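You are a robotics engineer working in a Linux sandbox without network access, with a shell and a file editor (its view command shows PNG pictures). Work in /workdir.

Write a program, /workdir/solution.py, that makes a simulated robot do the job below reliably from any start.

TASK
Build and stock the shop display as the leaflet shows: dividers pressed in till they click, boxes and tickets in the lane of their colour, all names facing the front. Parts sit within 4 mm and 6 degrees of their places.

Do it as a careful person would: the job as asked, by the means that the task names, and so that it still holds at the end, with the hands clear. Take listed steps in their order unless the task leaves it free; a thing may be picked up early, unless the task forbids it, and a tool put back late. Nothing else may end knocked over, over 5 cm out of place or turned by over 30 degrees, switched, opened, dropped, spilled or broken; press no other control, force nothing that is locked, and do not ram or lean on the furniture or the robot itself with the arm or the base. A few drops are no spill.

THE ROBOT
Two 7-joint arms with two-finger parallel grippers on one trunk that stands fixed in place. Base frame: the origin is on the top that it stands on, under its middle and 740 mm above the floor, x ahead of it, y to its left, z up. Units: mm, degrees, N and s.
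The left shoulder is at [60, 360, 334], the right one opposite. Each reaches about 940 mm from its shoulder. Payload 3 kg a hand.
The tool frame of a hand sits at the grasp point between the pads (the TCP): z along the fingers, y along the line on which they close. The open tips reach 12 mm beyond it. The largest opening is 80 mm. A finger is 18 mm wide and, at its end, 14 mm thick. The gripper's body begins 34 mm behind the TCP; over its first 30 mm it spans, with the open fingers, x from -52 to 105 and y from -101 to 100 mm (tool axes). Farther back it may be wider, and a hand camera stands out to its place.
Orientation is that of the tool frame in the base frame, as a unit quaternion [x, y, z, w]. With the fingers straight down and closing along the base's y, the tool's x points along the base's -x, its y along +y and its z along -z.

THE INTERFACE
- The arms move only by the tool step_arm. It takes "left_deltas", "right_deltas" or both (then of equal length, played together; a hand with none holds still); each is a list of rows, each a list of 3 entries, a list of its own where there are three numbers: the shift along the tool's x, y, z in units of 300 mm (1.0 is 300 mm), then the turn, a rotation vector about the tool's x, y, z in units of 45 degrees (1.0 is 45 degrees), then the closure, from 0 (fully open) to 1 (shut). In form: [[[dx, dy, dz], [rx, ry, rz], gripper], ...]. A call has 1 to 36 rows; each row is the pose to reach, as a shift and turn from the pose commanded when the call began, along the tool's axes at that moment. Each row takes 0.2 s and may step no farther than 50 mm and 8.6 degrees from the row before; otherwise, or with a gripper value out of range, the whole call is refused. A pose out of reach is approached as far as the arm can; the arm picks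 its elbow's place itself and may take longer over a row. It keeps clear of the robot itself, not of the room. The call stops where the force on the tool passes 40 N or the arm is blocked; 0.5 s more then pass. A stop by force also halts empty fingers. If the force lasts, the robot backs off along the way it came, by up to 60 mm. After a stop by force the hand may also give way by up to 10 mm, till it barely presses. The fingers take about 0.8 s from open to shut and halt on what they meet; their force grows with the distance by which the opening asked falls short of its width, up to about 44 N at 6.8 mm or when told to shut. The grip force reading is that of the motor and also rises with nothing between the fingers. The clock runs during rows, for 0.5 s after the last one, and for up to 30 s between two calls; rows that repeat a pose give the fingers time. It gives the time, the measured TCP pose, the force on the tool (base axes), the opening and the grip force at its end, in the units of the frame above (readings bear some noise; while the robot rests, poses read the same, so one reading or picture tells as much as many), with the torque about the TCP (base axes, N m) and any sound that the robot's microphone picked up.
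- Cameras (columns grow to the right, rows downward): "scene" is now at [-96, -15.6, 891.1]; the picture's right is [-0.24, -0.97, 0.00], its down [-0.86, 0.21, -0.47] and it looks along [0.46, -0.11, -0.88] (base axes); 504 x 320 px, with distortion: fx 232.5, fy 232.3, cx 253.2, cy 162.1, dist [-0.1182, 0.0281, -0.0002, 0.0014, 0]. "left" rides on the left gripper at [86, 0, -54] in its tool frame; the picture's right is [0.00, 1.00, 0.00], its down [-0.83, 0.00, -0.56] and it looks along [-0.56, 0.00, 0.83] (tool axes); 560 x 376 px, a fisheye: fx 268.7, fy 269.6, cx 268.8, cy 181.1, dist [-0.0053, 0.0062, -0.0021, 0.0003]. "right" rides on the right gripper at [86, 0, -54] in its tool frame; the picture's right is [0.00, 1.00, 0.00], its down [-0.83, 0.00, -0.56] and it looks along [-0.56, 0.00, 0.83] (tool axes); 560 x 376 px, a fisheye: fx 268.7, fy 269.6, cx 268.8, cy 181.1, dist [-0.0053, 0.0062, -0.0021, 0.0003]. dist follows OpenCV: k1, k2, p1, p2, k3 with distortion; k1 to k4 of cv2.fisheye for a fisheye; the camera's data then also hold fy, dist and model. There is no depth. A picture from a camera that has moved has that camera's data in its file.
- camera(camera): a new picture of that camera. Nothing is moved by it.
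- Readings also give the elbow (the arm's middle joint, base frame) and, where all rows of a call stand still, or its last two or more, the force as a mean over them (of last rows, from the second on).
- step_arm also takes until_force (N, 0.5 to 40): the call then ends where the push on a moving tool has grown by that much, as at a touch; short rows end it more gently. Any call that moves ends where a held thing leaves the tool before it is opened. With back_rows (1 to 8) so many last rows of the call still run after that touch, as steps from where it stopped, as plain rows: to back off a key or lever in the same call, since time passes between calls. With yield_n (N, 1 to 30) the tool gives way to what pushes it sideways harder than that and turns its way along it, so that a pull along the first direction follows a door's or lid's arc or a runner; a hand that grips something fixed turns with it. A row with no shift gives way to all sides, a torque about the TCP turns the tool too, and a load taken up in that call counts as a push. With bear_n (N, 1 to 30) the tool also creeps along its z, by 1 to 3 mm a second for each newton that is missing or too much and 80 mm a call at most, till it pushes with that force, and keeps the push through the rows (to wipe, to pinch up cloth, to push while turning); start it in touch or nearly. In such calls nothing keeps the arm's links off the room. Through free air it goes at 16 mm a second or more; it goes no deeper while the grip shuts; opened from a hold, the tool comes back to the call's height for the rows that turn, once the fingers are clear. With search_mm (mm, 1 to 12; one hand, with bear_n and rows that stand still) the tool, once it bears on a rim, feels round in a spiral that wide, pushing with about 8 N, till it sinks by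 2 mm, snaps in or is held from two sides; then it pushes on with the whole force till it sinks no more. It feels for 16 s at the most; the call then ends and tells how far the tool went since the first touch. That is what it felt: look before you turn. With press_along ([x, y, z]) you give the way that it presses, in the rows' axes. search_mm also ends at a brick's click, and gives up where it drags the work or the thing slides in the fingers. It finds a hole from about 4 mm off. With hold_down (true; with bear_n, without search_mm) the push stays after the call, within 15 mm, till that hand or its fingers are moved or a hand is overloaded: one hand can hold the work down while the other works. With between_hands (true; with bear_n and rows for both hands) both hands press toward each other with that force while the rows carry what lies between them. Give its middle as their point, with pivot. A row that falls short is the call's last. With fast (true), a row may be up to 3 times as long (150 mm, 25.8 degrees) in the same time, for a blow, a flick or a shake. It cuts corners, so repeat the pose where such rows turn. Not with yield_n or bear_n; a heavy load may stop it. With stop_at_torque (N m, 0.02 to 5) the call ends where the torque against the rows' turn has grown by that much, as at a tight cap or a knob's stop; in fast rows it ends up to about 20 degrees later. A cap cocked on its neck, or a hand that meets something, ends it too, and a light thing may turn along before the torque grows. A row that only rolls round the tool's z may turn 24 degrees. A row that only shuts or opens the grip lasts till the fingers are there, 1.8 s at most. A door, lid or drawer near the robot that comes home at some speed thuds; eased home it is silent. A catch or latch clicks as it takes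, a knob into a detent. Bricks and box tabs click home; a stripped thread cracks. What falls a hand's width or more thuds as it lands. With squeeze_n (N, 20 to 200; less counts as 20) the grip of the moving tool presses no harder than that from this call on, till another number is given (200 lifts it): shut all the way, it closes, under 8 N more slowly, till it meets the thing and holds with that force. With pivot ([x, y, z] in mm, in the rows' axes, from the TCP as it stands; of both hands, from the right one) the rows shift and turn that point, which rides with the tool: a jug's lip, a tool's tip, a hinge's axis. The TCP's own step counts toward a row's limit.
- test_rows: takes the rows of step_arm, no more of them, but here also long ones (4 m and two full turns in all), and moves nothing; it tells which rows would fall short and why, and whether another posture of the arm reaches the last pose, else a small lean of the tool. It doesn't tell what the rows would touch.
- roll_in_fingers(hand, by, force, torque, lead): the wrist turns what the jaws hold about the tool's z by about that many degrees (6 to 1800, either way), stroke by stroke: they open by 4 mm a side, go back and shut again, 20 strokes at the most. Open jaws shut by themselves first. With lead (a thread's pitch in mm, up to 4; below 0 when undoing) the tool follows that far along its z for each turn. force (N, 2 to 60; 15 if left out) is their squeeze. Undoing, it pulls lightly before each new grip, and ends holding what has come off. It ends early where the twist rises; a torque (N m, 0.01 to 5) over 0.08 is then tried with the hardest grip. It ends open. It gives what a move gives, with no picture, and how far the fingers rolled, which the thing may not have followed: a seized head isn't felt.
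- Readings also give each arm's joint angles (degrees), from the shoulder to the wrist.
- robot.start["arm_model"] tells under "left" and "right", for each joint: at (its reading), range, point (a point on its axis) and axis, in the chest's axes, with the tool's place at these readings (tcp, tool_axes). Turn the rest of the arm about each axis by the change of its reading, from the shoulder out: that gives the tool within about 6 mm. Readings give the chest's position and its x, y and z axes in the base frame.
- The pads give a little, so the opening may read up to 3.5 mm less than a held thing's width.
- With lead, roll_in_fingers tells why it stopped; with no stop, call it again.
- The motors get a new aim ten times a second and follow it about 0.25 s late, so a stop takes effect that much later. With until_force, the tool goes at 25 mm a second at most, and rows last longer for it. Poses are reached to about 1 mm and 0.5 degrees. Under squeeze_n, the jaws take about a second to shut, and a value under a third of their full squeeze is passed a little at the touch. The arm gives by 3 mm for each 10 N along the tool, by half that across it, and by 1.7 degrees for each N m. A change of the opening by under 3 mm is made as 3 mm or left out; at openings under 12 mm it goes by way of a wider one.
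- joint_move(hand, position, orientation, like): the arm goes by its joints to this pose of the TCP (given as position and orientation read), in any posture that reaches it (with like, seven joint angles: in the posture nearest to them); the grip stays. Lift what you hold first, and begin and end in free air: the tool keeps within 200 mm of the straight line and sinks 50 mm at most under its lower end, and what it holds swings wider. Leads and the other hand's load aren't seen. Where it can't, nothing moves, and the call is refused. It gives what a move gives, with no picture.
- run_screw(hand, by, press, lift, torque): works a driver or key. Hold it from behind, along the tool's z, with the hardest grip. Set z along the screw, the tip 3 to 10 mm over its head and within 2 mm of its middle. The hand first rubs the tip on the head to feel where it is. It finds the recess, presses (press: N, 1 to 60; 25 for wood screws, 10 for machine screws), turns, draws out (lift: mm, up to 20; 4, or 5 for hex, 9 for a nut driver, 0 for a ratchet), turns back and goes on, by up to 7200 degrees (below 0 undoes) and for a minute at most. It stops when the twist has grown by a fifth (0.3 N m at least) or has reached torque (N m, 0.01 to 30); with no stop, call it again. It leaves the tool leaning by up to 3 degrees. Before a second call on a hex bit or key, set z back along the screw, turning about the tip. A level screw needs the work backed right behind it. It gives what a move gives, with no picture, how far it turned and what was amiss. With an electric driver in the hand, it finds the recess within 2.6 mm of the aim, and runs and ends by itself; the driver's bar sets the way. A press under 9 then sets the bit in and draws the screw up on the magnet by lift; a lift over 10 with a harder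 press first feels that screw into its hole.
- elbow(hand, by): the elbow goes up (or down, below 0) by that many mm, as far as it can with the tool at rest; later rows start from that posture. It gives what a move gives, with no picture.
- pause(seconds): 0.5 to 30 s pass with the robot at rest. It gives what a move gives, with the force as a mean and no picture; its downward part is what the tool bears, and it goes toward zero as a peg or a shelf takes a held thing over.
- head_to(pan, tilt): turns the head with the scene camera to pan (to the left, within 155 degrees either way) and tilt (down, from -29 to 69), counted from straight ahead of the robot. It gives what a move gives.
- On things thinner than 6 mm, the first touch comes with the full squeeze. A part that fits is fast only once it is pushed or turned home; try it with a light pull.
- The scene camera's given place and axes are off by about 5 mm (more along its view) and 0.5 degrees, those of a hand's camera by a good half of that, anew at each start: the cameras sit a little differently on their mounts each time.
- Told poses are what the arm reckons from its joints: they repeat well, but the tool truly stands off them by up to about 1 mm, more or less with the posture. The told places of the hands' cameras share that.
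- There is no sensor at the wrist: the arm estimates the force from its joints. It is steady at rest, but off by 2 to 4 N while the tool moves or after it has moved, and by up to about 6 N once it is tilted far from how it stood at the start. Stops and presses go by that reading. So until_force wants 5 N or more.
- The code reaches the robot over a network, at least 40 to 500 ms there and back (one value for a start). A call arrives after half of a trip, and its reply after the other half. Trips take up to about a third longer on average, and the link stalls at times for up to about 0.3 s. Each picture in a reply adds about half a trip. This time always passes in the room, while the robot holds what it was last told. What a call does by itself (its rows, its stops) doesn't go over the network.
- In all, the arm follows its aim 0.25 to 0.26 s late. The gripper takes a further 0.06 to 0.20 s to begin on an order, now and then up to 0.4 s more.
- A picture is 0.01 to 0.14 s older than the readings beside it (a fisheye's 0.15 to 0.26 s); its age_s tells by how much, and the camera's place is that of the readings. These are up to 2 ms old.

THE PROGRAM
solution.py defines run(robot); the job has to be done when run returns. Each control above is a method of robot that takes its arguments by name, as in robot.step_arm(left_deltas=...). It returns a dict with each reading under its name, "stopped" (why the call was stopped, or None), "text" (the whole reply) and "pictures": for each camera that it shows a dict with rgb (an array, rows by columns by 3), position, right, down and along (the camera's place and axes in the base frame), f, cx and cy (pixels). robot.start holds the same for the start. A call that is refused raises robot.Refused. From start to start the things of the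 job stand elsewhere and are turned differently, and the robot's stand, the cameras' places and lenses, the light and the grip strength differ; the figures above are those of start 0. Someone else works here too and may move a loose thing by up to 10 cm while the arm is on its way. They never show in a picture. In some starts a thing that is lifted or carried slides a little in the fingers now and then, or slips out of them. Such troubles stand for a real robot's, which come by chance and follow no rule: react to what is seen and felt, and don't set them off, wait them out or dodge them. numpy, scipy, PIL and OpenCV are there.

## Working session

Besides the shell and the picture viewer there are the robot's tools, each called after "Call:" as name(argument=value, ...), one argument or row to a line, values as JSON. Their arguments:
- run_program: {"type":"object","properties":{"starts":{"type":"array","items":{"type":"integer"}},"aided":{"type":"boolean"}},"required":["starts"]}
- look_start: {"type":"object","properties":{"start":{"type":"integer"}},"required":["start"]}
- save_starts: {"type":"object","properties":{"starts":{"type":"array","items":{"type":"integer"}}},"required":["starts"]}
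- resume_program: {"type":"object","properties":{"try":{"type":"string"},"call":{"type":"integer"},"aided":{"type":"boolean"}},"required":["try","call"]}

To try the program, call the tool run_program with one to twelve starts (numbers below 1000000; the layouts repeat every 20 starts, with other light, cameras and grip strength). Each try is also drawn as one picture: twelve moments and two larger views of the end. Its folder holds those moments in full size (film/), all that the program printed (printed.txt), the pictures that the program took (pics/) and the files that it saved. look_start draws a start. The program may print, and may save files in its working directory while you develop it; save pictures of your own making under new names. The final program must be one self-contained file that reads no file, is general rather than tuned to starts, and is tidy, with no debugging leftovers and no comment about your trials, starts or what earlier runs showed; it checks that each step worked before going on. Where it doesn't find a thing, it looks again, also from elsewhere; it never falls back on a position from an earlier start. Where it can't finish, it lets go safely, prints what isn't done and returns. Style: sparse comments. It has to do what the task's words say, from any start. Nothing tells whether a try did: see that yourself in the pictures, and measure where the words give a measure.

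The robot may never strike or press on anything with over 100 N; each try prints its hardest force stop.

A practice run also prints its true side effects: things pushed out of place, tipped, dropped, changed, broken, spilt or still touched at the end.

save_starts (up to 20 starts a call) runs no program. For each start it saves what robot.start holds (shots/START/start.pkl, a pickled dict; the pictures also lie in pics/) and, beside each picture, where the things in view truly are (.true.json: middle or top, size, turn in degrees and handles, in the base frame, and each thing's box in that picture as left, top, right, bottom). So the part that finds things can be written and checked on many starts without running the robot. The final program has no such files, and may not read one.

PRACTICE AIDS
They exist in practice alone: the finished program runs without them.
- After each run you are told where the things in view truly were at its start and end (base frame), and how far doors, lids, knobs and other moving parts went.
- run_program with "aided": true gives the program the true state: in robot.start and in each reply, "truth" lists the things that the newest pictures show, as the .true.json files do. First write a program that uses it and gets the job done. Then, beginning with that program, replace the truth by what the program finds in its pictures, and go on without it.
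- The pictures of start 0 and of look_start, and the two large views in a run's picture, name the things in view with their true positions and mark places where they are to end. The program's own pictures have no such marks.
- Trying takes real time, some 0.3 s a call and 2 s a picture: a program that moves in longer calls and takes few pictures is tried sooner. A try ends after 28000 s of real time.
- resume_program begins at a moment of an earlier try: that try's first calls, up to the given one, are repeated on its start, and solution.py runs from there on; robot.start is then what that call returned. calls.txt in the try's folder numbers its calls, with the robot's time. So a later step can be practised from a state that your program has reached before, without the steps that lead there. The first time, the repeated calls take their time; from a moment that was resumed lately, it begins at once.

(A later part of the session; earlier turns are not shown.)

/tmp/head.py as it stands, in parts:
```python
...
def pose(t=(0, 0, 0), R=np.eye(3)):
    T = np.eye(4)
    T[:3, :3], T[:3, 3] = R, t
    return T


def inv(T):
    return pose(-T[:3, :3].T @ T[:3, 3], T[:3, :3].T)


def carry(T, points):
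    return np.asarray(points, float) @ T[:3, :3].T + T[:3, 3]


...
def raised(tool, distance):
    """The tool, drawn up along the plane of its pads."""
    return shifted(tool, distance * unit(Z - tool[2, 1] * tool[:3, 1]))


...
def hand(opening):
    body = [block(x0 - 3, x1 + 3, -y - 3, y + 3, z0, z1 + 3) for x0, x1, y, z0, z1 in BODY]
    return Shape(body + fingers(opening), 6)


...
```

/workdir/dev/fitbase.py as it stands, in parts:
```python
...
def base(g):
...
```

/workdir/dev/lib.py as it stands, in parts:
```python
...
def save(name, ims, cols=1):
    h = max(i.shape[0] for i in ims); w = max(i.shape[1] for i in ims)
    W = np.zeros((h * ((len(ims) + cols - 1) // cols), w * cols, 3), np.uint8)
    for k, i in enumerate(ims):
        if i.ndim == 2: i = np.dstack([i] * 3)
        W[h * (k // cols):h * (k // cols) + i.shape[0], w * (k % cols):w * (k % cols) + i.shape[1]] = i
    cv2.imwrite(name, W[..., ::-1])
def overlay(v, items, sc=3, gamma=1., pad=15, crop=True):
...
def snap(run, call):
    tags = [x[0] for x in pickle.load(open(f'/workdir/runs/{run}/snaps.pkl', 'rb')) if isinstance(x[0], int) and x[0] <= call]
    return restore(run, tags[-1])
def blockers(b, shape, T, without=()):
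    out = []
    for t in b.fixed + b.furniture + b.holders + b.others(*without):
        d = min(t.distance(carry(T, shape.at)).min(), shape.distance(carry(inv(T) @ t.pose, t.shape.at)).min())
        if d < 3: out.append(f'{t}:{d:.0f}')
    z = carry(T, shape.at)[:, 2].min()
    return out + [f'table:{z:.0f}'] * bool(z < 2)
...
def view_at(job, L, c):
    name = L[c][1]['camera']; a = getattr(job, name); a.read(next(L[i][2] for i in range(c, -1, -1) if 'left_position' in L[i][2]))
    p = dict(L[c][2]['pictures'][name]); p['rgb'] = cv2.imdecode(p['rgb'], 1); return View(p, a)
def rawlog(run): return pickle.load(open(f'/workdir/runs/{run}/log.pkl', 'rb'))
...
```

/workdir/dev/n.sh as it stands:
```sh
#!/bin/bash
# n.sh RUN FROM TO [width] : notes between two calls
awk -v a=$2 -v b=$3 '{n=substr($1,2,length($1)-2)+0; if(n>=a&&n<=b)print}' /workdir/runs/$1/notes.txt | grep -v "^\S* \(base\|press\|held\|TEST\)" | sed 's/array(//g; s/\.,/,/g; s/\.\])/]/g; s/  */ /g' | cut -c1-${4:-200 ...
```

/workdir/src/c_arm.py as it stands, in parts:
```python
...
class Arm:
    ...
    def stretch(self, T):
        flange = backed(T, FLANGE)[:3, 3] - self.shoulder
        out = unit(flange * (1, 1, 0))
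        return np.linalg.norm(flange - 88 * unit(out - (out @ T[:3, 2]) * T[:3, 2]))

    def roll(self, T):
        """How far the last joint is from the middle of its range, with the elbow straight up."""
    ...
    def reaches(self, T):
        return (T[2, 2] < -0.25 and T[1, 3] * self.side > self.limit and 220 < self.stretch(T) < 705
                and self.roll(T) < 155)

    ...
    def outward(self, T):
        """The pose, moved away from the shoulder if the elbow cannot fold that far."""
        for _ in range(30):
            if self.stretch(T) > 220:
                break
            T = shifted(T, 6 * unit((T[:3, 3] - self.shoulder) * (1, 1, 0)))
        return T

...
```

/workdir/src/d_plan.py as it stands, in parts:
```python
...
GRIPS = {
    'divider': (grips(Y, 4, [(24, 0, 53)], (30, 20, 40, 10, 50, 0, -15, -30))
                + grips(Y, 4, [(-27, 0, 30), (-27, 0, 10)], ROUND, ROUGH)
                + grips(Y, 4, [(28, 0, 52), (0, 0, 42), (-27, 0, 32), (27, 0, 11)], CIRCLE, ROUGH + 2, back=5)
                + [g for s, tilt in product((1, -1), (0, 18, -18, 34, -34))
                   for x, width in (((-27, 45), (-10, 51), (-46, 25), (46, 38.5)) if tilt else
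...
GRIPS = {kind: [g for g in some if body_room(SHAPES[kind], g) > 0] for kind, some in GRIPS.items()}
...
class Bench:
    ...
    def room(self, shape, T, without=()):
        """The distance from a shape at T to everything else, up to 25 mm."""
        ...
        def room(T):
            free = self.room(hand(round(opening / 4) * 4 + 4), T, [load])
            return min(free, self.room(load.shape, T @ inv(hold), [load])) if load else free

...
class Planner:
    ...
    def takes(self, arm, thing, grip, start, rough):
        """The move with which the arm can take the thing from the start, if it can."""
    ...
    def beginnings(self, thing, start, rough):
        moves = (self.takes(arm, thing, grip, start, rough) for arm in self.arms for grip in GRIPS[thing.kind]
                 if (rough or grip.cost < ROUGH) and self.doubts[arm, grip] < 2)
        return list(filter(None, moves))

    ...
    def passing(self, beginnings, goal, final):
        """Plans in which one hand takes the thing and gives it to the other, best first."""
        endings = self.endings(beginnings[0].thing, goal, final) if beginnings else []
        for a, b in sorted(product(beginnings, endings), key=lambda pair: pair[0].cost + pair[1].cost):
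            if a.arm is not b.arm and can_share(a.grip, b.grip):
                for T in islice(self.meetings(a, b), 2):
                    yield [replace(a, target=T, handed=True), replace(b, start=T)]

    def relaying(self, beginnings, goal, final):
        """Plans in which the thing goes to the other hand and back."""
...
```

```bash
cd /workdir; cat dev/sheet.py; ls runs/055_start264/pics | tail -40 | tr '\n' ' '; python - <<'E'
import sys; sys.path.insert(0,'dev')
from lib import *
L=rawlog('055_start264')
for i in list(range(343,350))+list(range(386,393))+list(range(417,421))+list(range(445,449)):
    n,k,r=L[i]
    if 'right_position' in r: print(i,n,{a:b for a,b in k.items() if 'deltas' not in a}, r['right_position'], r['right_contact_force'], r['right_grip_width'], (r['stopped'] or '')[:100])
print([t for t in L[417][2]['truth'] if 'rail' in t['name']])
E
```

```text
import sys,cv2,glob,numpy as np
run=sys.argv[1]; ims=[]
for n in sys.argv[3:]:
    f=glob.glob(f'/workdir/runs/{run}/pics/{int(n):03d}_*.png')[0]; im=cv2.imread(f)[::-1,::-1].copy()
    cv2.putText(im,n,(5,20),0,0.6,(0,255,255),1); ims.append(cv2.resize(im,(448,300),interpolation=cv2.INTER_AREA))
c=int(sys.argv[2]); ims+=[np.zeros_like(ims[0])]*(-len(ims)%c)
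cv2.imwrite('/tmp/sheet.png',np.vstack([np.hstack(ims[i:i+c]) for i in range(0,len(ims),c)]))
403_right.json 403_right.png 418_right.json 418_right.png 424_right.json 424_right.png 428_right.json 428_right.png 434_right.json 434_right.png 444_right.json 444_right.png 447_right.json 447_right.png 450_right.json 450_right.png 465_right.json 465_right.png 473_right.json 473_right.png 476_right.json 476_right.png 480_right.json 480_right.png 494_right.json 494_right.png 503_right.json 503_right.png 506_right.json 506_right.png 509_right.json 509_right.png 523_right.json 523_right.png 532_right.json 532_right.png 535_right.json 535_right.png 538_right.json 538_right.png 344 step_arm {} [332.2, -263.9, 42.4] [-1.1, 1.1, 1.7] 0.0 
345 step_arm {'until_force': 8} [332.6, -264.2, 24.5] [-2.0, 1.5, 4.2] 0.0 stopped in row 8 (right hand): the force on the tool changed by as much as was asked; the commanded 
346 step_arm {'until_force': 8} [332.6, -264.2, 24.5] [-1.9, 1.0, 3.9] 0.0 
347 step_arm {'until_force': 8} [335.0, -263.4, 24.4] [-1.0, 2.6, 2.6] 0.0 stopped in row 2 (right hand): the force on the tool changed by as much as was asked; the commanded 
348 step_arm {'until_force': 8} [338.4, -263.3, 24.7] [-2.7, 0.7, 4.1] 0.0 stopped in row 3 (right hand): the force on the tool changed by as much as was asked; the commanded 
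349 step_arm {} [366.8, -251.9, 83.9] [-0.8, 0.9, 1.8] 0.0 
386 step_arm {} [375.6, -278.1, 100.4] [-2.5, 1.6, 2.9] 53.4 
389 step_arm {} [372.4, -320.5, 61.8] [-1.0, 2.7, 0.8] 53.4 
390 step_arm {} [373.1, -320.5, 41.4] [-1.2, 0.2, 2.1] 53.4 
391 step_arm {'until_force': 9} [373.5, -320.3, 25.9] [0.6, 0.7, 2.3] 53.5 stopped in row 13 (right hand): the force on the tool changed by as much as was asked; the commanded
392 step_arm {'until_force': 9} [373.5, -320.2, 25.9] [-0.5, 0.2, 4.0] 53.4 stopped in row 3 (right hand): the force on the tool changed by as much as was asked; the commanded 
418 step_arm {} [374.0, -334.0, 41.3] [-1.1, 1.9, 2.6] 44.4 
419 step_arm {'until_force': 9} [373.5, -333.6, 26.1] [-1.4, 0.7, 1.8] 44.4 stopped in row 14 (right hand): the force on the tool changed by as much as was asked; the commanded
420 step_arm {'until_force': 9} [373.7, -333.7, 26.0] [-2.6, 0.8, 1.9] 44.4 stopped in row 4 (right hand): the force on the tool changed by as much as was asked; the commanded 
446 step_arm {} [372.9, -320.5, 41.2] [-1.7, 2.0, 1.4] 54.5 
447 step_arm {'until_force': 9} [372.7, -320.5, 25.8] [-2.0, -1.2, 1.0] 54.5 stopped in row 13 (right hand): the force on the tool changed by as much as was asked; the commanded
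448 step_arm {'until_force': 9} [373.2, -320.6, 25.8] [-1.3, 0.0, 1.7] 54.5 stopped in row 3 (right hand): the force on the tool changed by as much as was asked; the commanded 
[{'name': 'front rail', 'centre': [373.0, -266.0, 17.0], 'size': [182.0, 11.0, 34.0], 'yaw': -89.0, 'tilt': 79, 'foot_top_z': [9.0, 26.0]}]
```

```bash
cd /workdir; python - <<'E'
import sys; sys.path.insert(0,'dev')
from lib import *
L=rawlog('055_start264')
job=snap('055_start264',403)
cams=[i for i in range(325,420) if L[i][0]=='camera']; print(cams)
rail=[t for t in job.bench.things if t.kind=='rail'][0]
print(rail.pose, rail.heights, [ (h.kind,h.pose[:3,3].round()) for h in job.bench.holders])
ims=[overlay(view_at(job,L,c),[(rail.shape,rail.pose)],sc=2,pad=40) for c in cams[-8:]]
save('/tmp/o.png',ims,3)
E
```

```text
[330, 333, 339, 343, 352, 355, 358, 372, 378, 381, 387, 397, 400, 403, 417]
[[   0.01   -0.      1.    356.06]
 [   0.01    1.      0.   -266.38]
 [  -1.      0.01    0.01   12.38]
 [   0.      0.      0.      1.  ]] (np.float64(9.044083911551489), np.float64(22.696568279752483)) [('ticket holder', array([253., 271.,   9.])), ('ticket holder', array([252., 192.,   9.])), ('ticket holder', array([253., 350.,   9.])), ('panel holder', array([ 466., -261.,    9.])), ('divider holder', array([ 283., -344.,    9.])), ('divider holder', array([ 283., -231.,    9.])), ('divider holder', array([ 283., -174.,    9.])), ('divider holder', array([ 283., -287.,    9.]))]
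```

View /tmp/o.png

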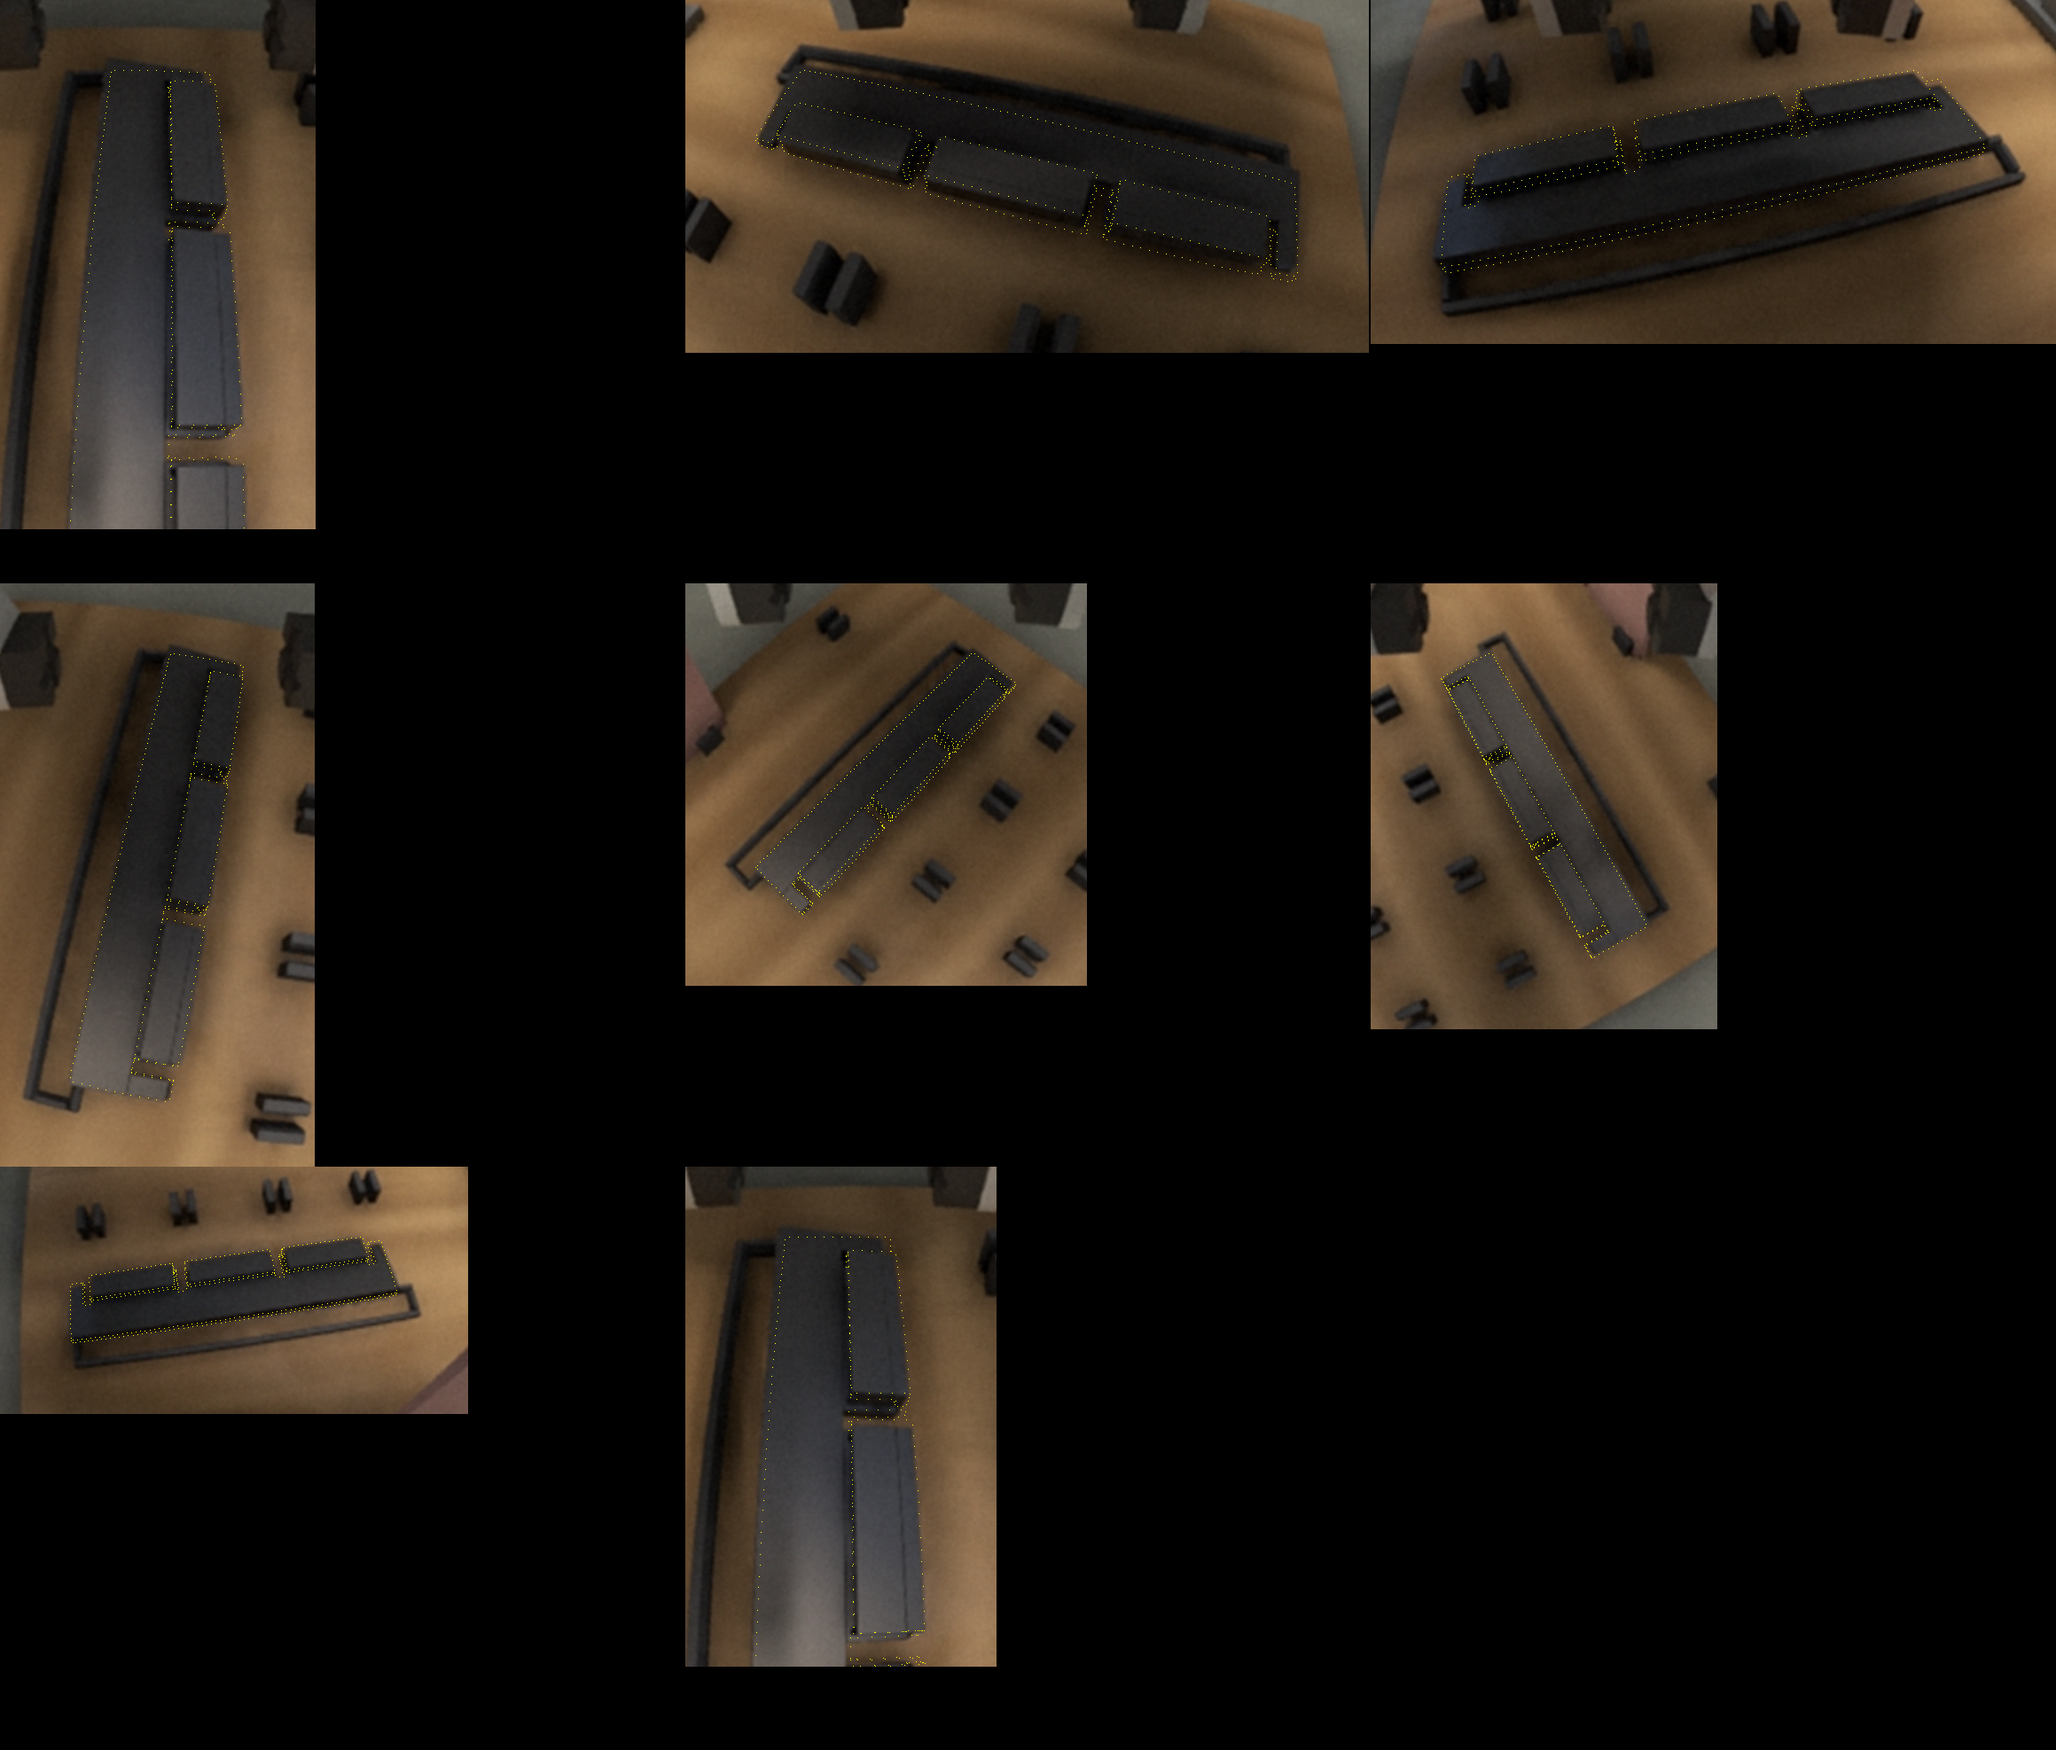

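```bash
cd /workdir; dev/n.sh 055_start263 495 600 300; python - <<'E'
import sys; sys.path.insert(0,'dev')
from lib import *
L=rawlog('055_start263')
job=snap('055_start263',565)
cams=[i for i in range(500,566) if L[i][0]=='camera']; print(cams)
t=[t for t in job.bench.things if t.kind=='ticket' and t.colour=='teal'][0]
print(t.pose, job.bench.base.pose[:3,3])
ims=[overlay(view_at(job,L,c),[(t.shape,t.pose)],sc=1,crop=False) for c in cams[-3:]]
save('/tmp/o.png',ims,3)
E
```

```text
[495] pick purple ticket left [-7.5 0. 42.39] 0.0 [ 0. 30. -0.] moved [-0.61 0.48 -0.05] [-0. -0.04 -0.1 ] 0.9 46 <err [-1.1 0.6 -0.1] yaw -0 tilt 0>
[498] grasp purple ticket left 40 39.0 [-1.3 -2.1 -0.4] <err [-1.1 0.6 -0.1] yaw -0 tilt 0>
[503] hold purple ticket ([-1.5, -0.1, -0.3], [-0.0, 1.0, 0.0], 0.9, 47) ([-1.5, -0.1, -0.3], [-0.0, 1.0, 0.0], 0.9, 47)
[507] lower ticket False 0.4 [ 1.5 -2. 0.6] 
[518] pocket purple left (0, 0, 0) <err [-1.3 0.2 -0.5] yaw 0 tilt 0>
[518] STEP ('ticket', 'teal', (-45.7, 54.0, 13)) 2
[536] front teal ticket 3.334397417845777e-05 0.0002476848168624327 0.9745119978560043 [ 0.09 -0.08 179.63] <err [ 0.4 -0.1 -0.6] yaw -0 tilt 90>
[542] plan [('teal ticket', 'left', [14.0, 32.0, 32.0], 0, [238.0, -62.0, 10.0])] 153
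[545] pick teal ticket left [14.46 32.49 31.86] 0.0 [-37. 25. 108.] moved [-0.56 -0.05 0.03] [ 0. -0. 0.55] 0.95 101 <err [-0.2 -0.2 -0.6] yaw 0 tilt 90>
[547] sweep teal ticket [ 9.9 -24.04 -0.03] [195.4 -5.5 25.7] [ 2.1 -0.7 -0.6] <err [-0.2 -0.2 -0.6] yaw 0 tilt 90>
[548] sweep teal ticket [ 9.9 -24.04 -0.03] [195.5 -5.5 25.7] [ 2.1 -0.8 -0.7] <err [-0.2 -0.2 -0.6] yaw 0 tilt 90>
[549] sweep teal ticket [ 9.9 -24.04 -0.03] [205.7 -29.6 26. ] [ 0.3 -0.6 2.4] <err [-7.2 15.8 -0.6] yaw -1 tilt 90>
[550] sweep teal ticket [ 9.9 -24.04 -0.03] [205.8 -29.9 26.1] [ 1. -1.2 2.4] <err [-7.2 15.8 -0.6] yaw -1 tilt 90>
[565] shifted teal ticket [-1.55 5.42 -0.44] 0.9494584525460753 <err [ 1.6 -5.4 -0.5] yaw -1 tilt 90> <err [ 0. -0. -0.9] yaw -0 tilt 90>
[565] stock [('teal ticket', [216, -54, 10], 92, 0.98, 0.0)]
[565] STEP ('ticket', 'teal', (-45.7, 54.0, 13)) 3
[565] TROUBLE no hand can get at it
[577] stock [('teal ticket', [216, -54, 10], 92, 0.98, 0.0)]
[577] STEP ('ticket', 'teal', (-45.7, 54.0, 13)) 4
[577] TROUBLE no hand can get at it
[592] stock [('teal ticket', [216, -54, 10], 92, 0.98, 0.0)]
[592] STEP ('ticket', 'teal', (-45.7, 54.0, 13)) 5
[592] TROUBLE no hand can get at it
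[503, 518, 526, 530, 536, 545, 559, 562, 565]
[[ -0.    -1.     0.03 215.52]
 [  0.    -0.03  -1.   -35.03]
 [  1.    -0.     0.    10.05]
 [  0.     0.     0.     1.  ]] [303.39 -90.11   9.13]
```

View /tmp/o.png

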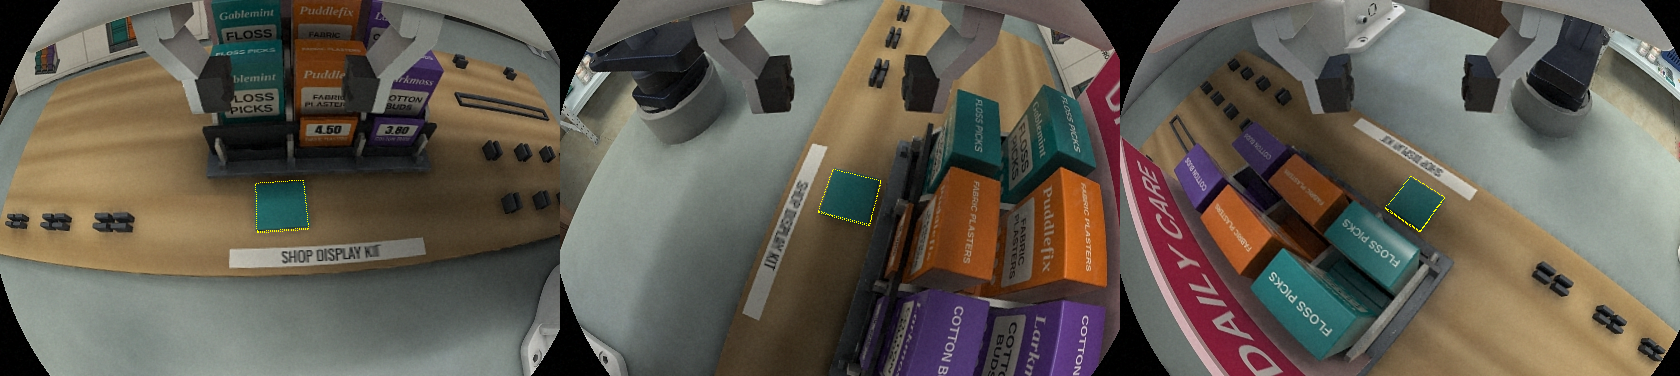

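```bash
cd /workdir; cat > /tmp/w1.py <<'E'
import sys; sys.path.insert(0,'dev')
from lib import *
job=snap('055_start263',565); b=job.bench
t=[t for t in job.bench.things if t.kind=='ticket' and t.colour=='teal'][0]
print(t.middle)
for n,g in enumerate(GRIPS['ticket']):
    tool=t.pose@g.pose
    if g.sink and tool[2,2]<-.5 and abs(tool[1,1])>0.9 and abs(carry(inv(t.pose),tool[:3,3]+12*tool[:3,2])[1])<3:
        print(n,'x-axis',tool[:3,0].round(2),'z',tool[:3,2].round(2),[(a.name[0],a.reaches(tool),round(a.stretch(tool)),round(a.roll(tool))) for a in job.arms],blockers(b,hand(g.width+10),tool,[t]))
E
python /tmp/w1.py
```

```text
[216.05 -54.02  10.06]
216 x-axis [1.   0.03 0.  ] z [ 0. -0. -1.] [('l', np.True_, 369, 64), ('r', np.True_, 276, 74)] ['board:2', 'teal box:-10', 'teal box:-13', 'orange box:-4', 'divider:-9', 'orange box:-3']
217 x-axis [-1.   -0.03 -0.  ] z [ 0. -0. -1.] [('l', np.True_, 369, 116), ('r', np.True_, 276, 108)] ['board:2', 'teal box:-3', 'orange box:-4', 'orange ticket:1', 'divider:0']
232 x-axis [0.95 0.03 0.31] z [ 0.31  0.01 -0.95] [('l', np.True_, 357, 55), ('r', np.True_, 258, 62)] ['board:2', 'teal box:-11', 'orange box:-4']
233 x-axis [-0.95 -0.03 -0.31] z [ 0.31  0.01 -0.95] [('l', np.False_, 357, 184), ('r', np.False_, 258, 211)] ['board:2']
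242 x-axis [ 0.95  0.03 -0.31] z [-0.31 -0.01 -0.95] [('l', np.True_, 396, 101), ('r', np.True_, 311, 115)] ['board:2', 'base:-16', 'teal box:-10', 'teal box:-13', 'orange box:-10', 'purple box:-11', 'orange ticket:-2', 'purple ticket:-3', 'panel:-2', 'divider:-6', 'rail:2', 'orange box:-3']
243 x-axis [-0.95 -0.03  0.31] z [-0.31 -0.01 -0.95] [('l', np.True_, 396, 108), ('r', np.True_, 311, 97)] ['board:2', 'teal box:-15', 'orange box:-13', 'purple box:-11', 'orange ticket:-6', 'purple ticket:-3', 'divider:-14', 'rail:-0']
```

```bash
cd /workdir; cat > /tmp/w1.py <<'E'
import sys; sys.path.insert(0,'dev')
from lib import *
for call in (518,565):
  job=snap('055_start263',call); b=job.bench; P=job.planner
  t=[t for t in job.bench.things if t.kind=='ticket' and t.colour=='teal'][0]
  print(t.middle)
  for n,g in enumerate(GRIPS['ticket']):
    tool=t.pose@g.pose
    if g.sink and tool[2,2]<-.99 and abs(tool[1,1])>0.9 and tool[0,0]<0:
        print(n,tool[:3,3].round(),[(a.name[0],a.reaches(tool), a.reaches(a.outward(raised(tool,50))),P.takes(a,t,g,t.pose,True) is not None) for a in job.arms],blockers(b,hand(g.width+10),tool,[t]), [round(b.room(hand(g.width+10),raised(tool,h),[t]),1) for h in (0,20,50,90)])
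  bs=P.beginnings(t,t.pose,True); print(len(bs))
  goal=b.base.pose@pose((-45.7,54,13))
  print(len(list(islice(P.passing(bs,goal,True),20))), len(list(islice(P.relaying(bs,goal,True),20))))
E
python /tmp/w1.py; grep -a "TEST" runs/055_start263/notes.txt | awk '{n=substr($1,2,length($1)-2)+0; if(n>=518)print}' | cut -c1-200 | head -20
```

```text
[209.38 -37.81  10.16]
211 [209. -38.  23.] [('l', np.True_, np.True_, True), ('r', np.True_, np.True_, True)] ['board:2', 'teal box:3', 'orange box:3', 'divider:3'] [np.float64(2.3), np.float64(2.8), np.float64(9.6), 25]
213 [200. -38.  23.] [('l', np.True_, np.True_, True), ('r', np.True_, np.True_, True)] ['board:2'] [np.float64(2.3), np.float64(11.6), np.float64(11.6), 25]
215 [218. -38.  23.] [('l', np.True_, np.True_, False), ('r', np.True_, np.True_, False)] ['board:2', 'teal box:-6', 'orange box:3', 'divider:-0', 'divider:-0'] [np.float64(-5.8), np.float64(-6.0), np.float64(9.6), 25]
4
8 0
[216.05 -54.02  10.06]
217 [216. -54.  23.] [('l', np.True_, np.True_, False), ('r', np.True_, np.True_, False)] ['board:2', 'teal box:-3', 'orange box:-4', 'orange ticket:1', 'divider:0'] [np.float64(-4.1), np.float64(-4.0), np.float64(9.5), 25]
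219 [226. -54.  23.] [('l', np.True_, np.True_, False), ('r', np.True_, np.True_, False)] ['board:2', 'teal box:-13', 'orange box:-13', 'orange ticket:1', 'divider:-2'] [np.float64(-13.4), np.float64(-13.4), np.float64(9.5), 25]
221 [206. -54.  23.] [('l', np.True_, np.True_, False), ('r', np.True_, np.True_, False)] ['board:2', 'orange ticket:1'] [np.float64(1.4), np.float64(5.9), np.float64(9.5), 25]
0
0 0
```

```bash
cd /workdir; python - <<'E'
import sys; sys.path.insert(0,'dev')
from lib import *
L=rawlog('055_start263')
for i in range(536,546):
    n,k,r=L[i]; print(i,n,list(k)[:1],r.get('text','')[:200].replace('\n',' | '), r.get('refused',''))
job=snap('055_start263',518); b=job.bench; P=job.planner
t=[t for t in job.bench.things if t.kind=='ticket' and t.colour=='teal'][0]
print(t.pose,t.plain)
E
sed -n '/^\[536\]/,/^\[545\]/p' runs/055_start263/notes.txt | cut -c1-250
```

```text
536 camera ['camera'] taken 
537 test_rows ['right_deltas'] every row is in reach 
538 step_arm ['right_deltas'] time: 1027.0 | left_position: [-243.8, 664.3, 320.1] | left_orientation: [-0.706, 0.708, 0.0, 0.0] | left_contact_force: [1.1, -0.6, 0.4] | left_mean force: [1.04, -0.64, 0.38] | left_moment: [0.33, 0.15, 0.03] 
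539 joint_move ['hand'] time: 1029.6 | left_position: [-243.6, 664.3, 320.1] | left_orientation: [-0.705, 0.709, 0.0, 0.0] | left_contact_force: [1.0, -0.6, 0.3] | left_moment: [0.25, 0.16, -0.04] | left_grip_width: 0.0 | left_grasp_for 
540 joint_move ['hand'] time: 1033.3 | left_position: [401.4, 621.5, 319.5] | left_orientation: [0.066, 0.998, 0.002, -0.001] | left_contact_force: [1.7, -1.8, -0.6] | left_moment: [0.19, 0.25, 0.2] | left_grip_width: 0.0 | left_grasp_f 
541 joint_move ['hand'] time: 1037.2 | left_position: [275.3, -13.0, 320.1] | left_orientation: [0.878, -0.479, -0.001, 0.002] | left_contact_force: [1.4, -0.9, 0.0] | left_moment: [0.12, 0.25, 0.06] | left_grip_width: 0.0 | left_grasp_ 
542 test_rows ['left_deltas'] every row is in reach 
543 test_rows ['left_deltas'] every row is in reach 
544 step_arm ['left_deltas'] time: 1043.8 | left_position: [195.3, -6.2, 62.8] | left_orientation: [0.786, -0.527, 0.268, 0.181] | left_contact_force: [2.5, -1.5, -1.1] | left_moment: [0.28, 0.0, -0.06] | left_grip_width: 0.0 | left_grasp_fo 
545 camera ['camera'] taken 
[[ -0.     0.02   1.   190.38]
 [ -0.    -1.     0.02 -38.2 ]
 [  1.    -0.     0.    10.16]
 [  0.     0.     0.     1.  ]] 3.334397417845777e-05
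[536] front teal ticket 3.334397417845777e-05 0.0002476848168624327 0.9745119978560043 [  0.09  -0.08 179.63] <err [ 0.4 -0.1 -0.6] yaw -0 tilt 90>
[542] plan [('teal ticket', 'left', [14.0, 32.0, 32.0], 0, [238.0, -62.0, 10.0])] 153
[545] pick teal ticket left [14.46 32.49 31.86] 0.0 [-37.  25. 108.] moved [-0.56 -0.05  0.03] [ 0.   -0.    0.55] 0.95 101 <err [-0.2 -0.2 -0.6] yaw 0 tilt 90>
```

```bash
cd /workdir; grep -a -H "pockets" runs/0[45]*/notes.txt | awk '$4>90 || $3<0.25' | cut -c1-100; echo; grep -a -H "pockets" runs/0[45]*/notes.txt | wc -l;  dev/n.sh 055_start261 120 330 220 | grep -v "hold\|hop" | head -70
```

```text
runs/043_start224/notes.txt:[302] pockets 0.026394196525745643 2
runs/044_start230/notes.txt:[159] pockets 0.04867823296556089 0
runs/044_start232/notes.txt:[154] pockets 0.1532004613673769 178
runs/045_start236/notes.txt:[182] pockets 0.24136213540912976 0
runs/045_start239/notes.txt:[200] pockets 0.17384826363867686 0
runs/055_start260/notes.txt:[210] pockets 0.7701888072787924 180
runs/055_start261/notes.txt:[282] pockets 0.06998779335758763 1
runs/055_start264/notes.txt:[261] pockets 0.27459317281974016 178
runs/055_start264/notes.txt:[282] pockets 0.6986538646991122 178
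runs/055_start265/notes.txt:[181] pockets 0.13724039070006308 1

55
[122] plan [('divider', 'right', [24.0, 0.0, 53.0], 4, [302.0, -71.0, 18.0])] 4
[125] pick divider right [24. 0. 53.] -0.0 [-1. 30. -0.] moved [-0.97 0.31 0.04] [ 0.45 -0. 0.08] 0.63 101 <err [-1.3 -0.3 0.4] yaw 0 tilt 0>
[128] grasp divider right 4 4.0 [ 1.6 -2.3 0.2] <err [-1.3 -0.3 0.4] yaw 0 tilt 0>
[134] lower divider True 0.7 [ 1.5 -1.6 -2.4] heard: snap
[137] confirm divider [-0.65 -0.23 0.09] [-0.18 0. -0.01] 0.87 101 <err [-1.2 -0.4 -0.3] yaw 0 tilt 0>
[137] STEP ('rail', 'rail', (-42, 0, 9)) 1
[148] plan [('rail', 'right', [0.0, 54.0, 33.0], 4, [228.0, -200.0, 9.0])] 16
[151] pick rail right [ 0. 54. 33.] -0.0 [ 9. 13. -77.] moved [-0.17 -0.04 0.06] [ 0.12 -0.49 -0.32] 0.79 194 <err [-0.2 -1.3 -0.6] yaw -0 tilt 0>
[151] pockets 0.6994782350952607 1
[154] grasp rail right 4 3.1 [0.9 2.9 1.1] <err [-0.2 -1.3 -0.6] yaw -0 tilt 0>
[161] lower rail True -0.2 [ 1.2 2. -1.4] 
[163] STEP ('rail', 'rail', (-42, 0, 9)) 2
[170] plan [('rail', 'left', [0.0, 9.0, 36.0], 4, [260.0, 10.0, 18.0])] 9
[173] pick rail left [ 0. 9. 36.5] -0.0 [ -0. 0. -90.] moved [ 0.5 -1.2 -0.01] [-0.01 0.1 -0.06] 0.67 204 <err [-0.3 -0.6 -0.1] yaw 0 tilt 0>
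[173] pockets 0.539761968959027 1
[176] grasp rail left 4 3.1 [-0.5 0.7 2.4] <err [-0.3 -0.6 -0.1] yaw 0 tilt 0>
[182] lower rail True 32.9 [-0.2 2.2 1.3] 
[183] lower rail True 25.7 [-1.9 1.2 1.4] 
[184] lower rail True 25.2 [0.1 0.9 1.3] 
[188] lower rail True 24.2 [2. 0.7 1.2] 
[189] lower rail True 24.2 [0.9 0.2 1.6] 
[193] lower rail True 24.9 [-0.7 0.3 -0.9] 
[194] lower rail True 24.6 [-1. -0.3 -0.1] 
[198] lower rail True 24.4 [ 0. -0.8 1.1] 
[199] lower rail True 24.2 [-0.3 -0.8 1.6] 
[203] lower rail True 24.2 [-1.8 1.4 1.6] 
[204] lower rail True 24.2 [-2.1 1.9 1.3] 
[208] lower rail True 23.9 [-2.9 -1.3 2.9] 
[209] lower rail True 23.8 [-3.8 -0.3 4.3] 
[213] lower rail True 33.5 [-0.9 -0.2 1.1] 
[214] lower rail True 24.6 [-1.7 1.9 -0.4] 
[215] lower rail True 24.7 [-0.5 1.3 -0.2] 
[219] lower rail True 24.6 [-0.2 0.1 0.2] 
[220] lower rail True 24.2 [-0.2 -0.1 1.8] 
[221] TROUBLE the rail does not go in
[228] lower rail True -0.7 [-1.6 -0.4 1.5] 
[240] track [-0.19 0.27 0. ] [-0. 0. 0.1] 0.8149240524245666 855.8455761098512
[256] shifted rail [-1.79 4.29 -0.57] 0.6550141966769717 <err [ 0.7 -4.6 -0.1] yaw 0 tilt 0> <err [-1.1 -0.3 -0.7] yaw 0 tilt 0>
[256] stock [('rail', [ 223, -197, 25], 0, 0.78, 0)]
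[256] STEP ('rail', 'rail', (-42, 0, 9)) 3
[264] WIDE [62.2, -455.0, 646.0] [62.2, -27.2, -33.7, 166.5, -13.4, 47.6, -135.8]
[272] front rail 0 0.23909032480956657 0.6517345639231336 [-0. 0.26 -0.02] <err [-1.4 1. -1. ] yaw 0 tilt 0>
[279] plan [('rail', 'left', [0.0, 9.0, 36.0], 4, [260.0, 10.0, 18.0])] 16
[282] pick rail left [ 0. 9. 36.5] 0.0 [ 1. -1. -90.] moved [ 1.15 -1.25 0.12] [-0.02 0.64 -0.45] 0.71 204 <err [-0.2 -0.3 -0.9] yaw -0 tilt 0>
[282] pockets 0.06998779335758763 1
[285] grasp rail left 4 3.1 [-0.5 0.4 0.6] <err [-0.2 -0.3 -0.9] yaw -0 tilt 0>
[291] lower rail True 24.7 [-0.9 1.4 0.5] 
[292] lower rail True 24.6 [-0.8 1.4 0. ] 
[296] lower rail True 24.2 [-1.5 0.3 2.6] 
[297] lower rail True 24.2 [-1.1 -0.5 1.4] 
[301] lower rail True 23.9 [-1.9 0.8 2.4] 
[302] lower rail True 23.9 [-1.6 0.9 2.4] 
[306] lower rail True 33.8 [-2.9 0.5 1.1] 
[307] lower rail True 24.5 [-4.7 -0.1 1.7] 
[308] lower rail True 23.8 [-5.3 -0.1 2.5] 
[312] lower rail True 24.3 [-0.6 -0.4 1.1] 
[313] lower rail True 24.3 [-0.4 -0.7 -0.2] 
[317] lower rail True 34.1 [-2. -0.3 0.2] 
[318] lower rail True 34.5 [-2. -1.1 2.3] 
[322] lower rail True 24.8 [-1.3 -0.5 1.7] 
[323] lower rail True 24.8 [-0.6 0.1 2.1] 
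[327] lower rail True 24.3 [2.1 0.7 2.2] 
[328] lower rail True 24.3 [-0.6 2.4 2.3] 
[329] TROUBLE the rail does not go in
```

```bash
cd /workdir; awk '{n=substr($1,2,length($1)-2)+0; if(n>=176&&n<=400)print}' runs/055_start261/notes.txt | grep -v "TEST\|press" | sed 's/array(//g; s/\.,/,/g; s/\.\])/]/g; s/  */ /g' | cut -c1-170 | grep -v "^\S* hold" | sed -n '1,28p;92,135p'; grep -a "confirm divider" runs/055_start261/notes.txt | cut -c1-150
```

```text
[176] grasp rail left 4 3.1 [-0.5 0.7 2.4] <err [-0.3 -0.6 -0.1] yaw 0 tilt 0>
[180] held rail <err [ 0.2 -0.3 0.1] yaw 0 tilt 0>
[180] base [-0.17 0.63 0.73] [-0.06 0.11 -0.05] 0.81 204
[182] lower rail True 32.9 [-0.2 2.2 1.3] 
[183] lower rail True 25.7 [-1.9 1.2 1.4] 
[184] lower rail True 25.2 [0.1 0.9 1.3] 
[186] held rail <err [ 0.1 -2.8 -0.6] yaw -0 tilt 1>
[186] base [-0.24 0.59 0.69] [-0.08 0.1 -0.04] 0.77 202
[188] lower rail True 24.2 [2. 0.7 1.2] 
[189] lower rail True 24.2 [0.9 0.2 1.6] 
[191] held rail <err [ 0.3 -3.3 -0.6] yaw -0 tilt 1>
[191] base [-0.27 0.76 0.51] [-0.08 0.1 -0.03] 0.83 202
[193] lower rail True 24.9 [-0.7 0.3 -0.9] 
[194] lower rail True 24.6 [-1. -0.3 -0.1] 
[196] held rail <err [ 0.8 -3.8 -0.8] yaw 0 tilt 1>
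[196] base [-0.26 0.78 0.62] [-0.06 0.1 -0.05] 0.76 202
[198] lower rail True 24.4 [ 0. -0.8 1.1] 
[199] lower rail True 24.2 [-0.3 -0.8 1.6] 
[201] held rail <err [ 0.3 -4.9 -0.8] yaw -0 tilt 1>
[201] base [-0.16 0.49 0.65] [-0.06 0.1 -0.08] 0.8 204
[203] lower rail True 24.2 [-1.8 1.4 1.6] 
[204] lower rail True 24.2 [-2.1 1.9 1.3] 
[206] held rail <err [ 0.5 -5.1 -1.1] yaw -0 tilt 1>
[206] base [-0.37 0.56 0.63] [-0.07 0.1 -0.12] 0.74 201
[208] lower rail True 23.9 [-2.9 -1.3 2.9] 
[209] lower rail True 23.8 [-3.8 -0.3 4.3] 
[211] held rail <err [ 0.1 -5.7 -1.7] yaw -0 tilt 2>
[211] base [-0.22 0.36 0.71] [-0.06 0.09 -0.11] 0.77 204
[391] pockets 0.77028473110284 1
[394] grasp rail left 4 3.1 [-2.1 2.4 0.9] <err [-0.1 -2. -0.6] yaw 0 tilt 1>
[398] held rail <err [-0.6 -2.1 -0.2] yaw 0 tilt 0>
[398] base [0.11 0.21 0.4 ] [-0.05 0.11 -0.03] 0.77 196
[400] lower rail True 20.0 [-2.4 1.8 1.8] 
[80] confirm divider [-0.23  0.27  0.08] [-0.29  0.    0.23] 0.7 96 <err [-0.2  0.1 -0.5] yaw 0 tilt 0>
[97] confirm divider [-0.73  0.5   0.07] [-0.33  0.    0.3 ] 0.65 100 <err [-1.6  0.3 -0.5] yaw 0 tilt 0>
[117] confirm divider [-0.34 -0.2   0.05] [ 0.02 -0.    0.48] 0.65 100 <err [-1.1 -0.4 -0.4] yaw -0 tilt 0>
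[137] confirm divider [-0.65 -0.23  0.09] [-0.18  0.   -0.01] 0.87 101 <err [-1.2 -0.4 -0.3] yaw 0 tilt 0>
```

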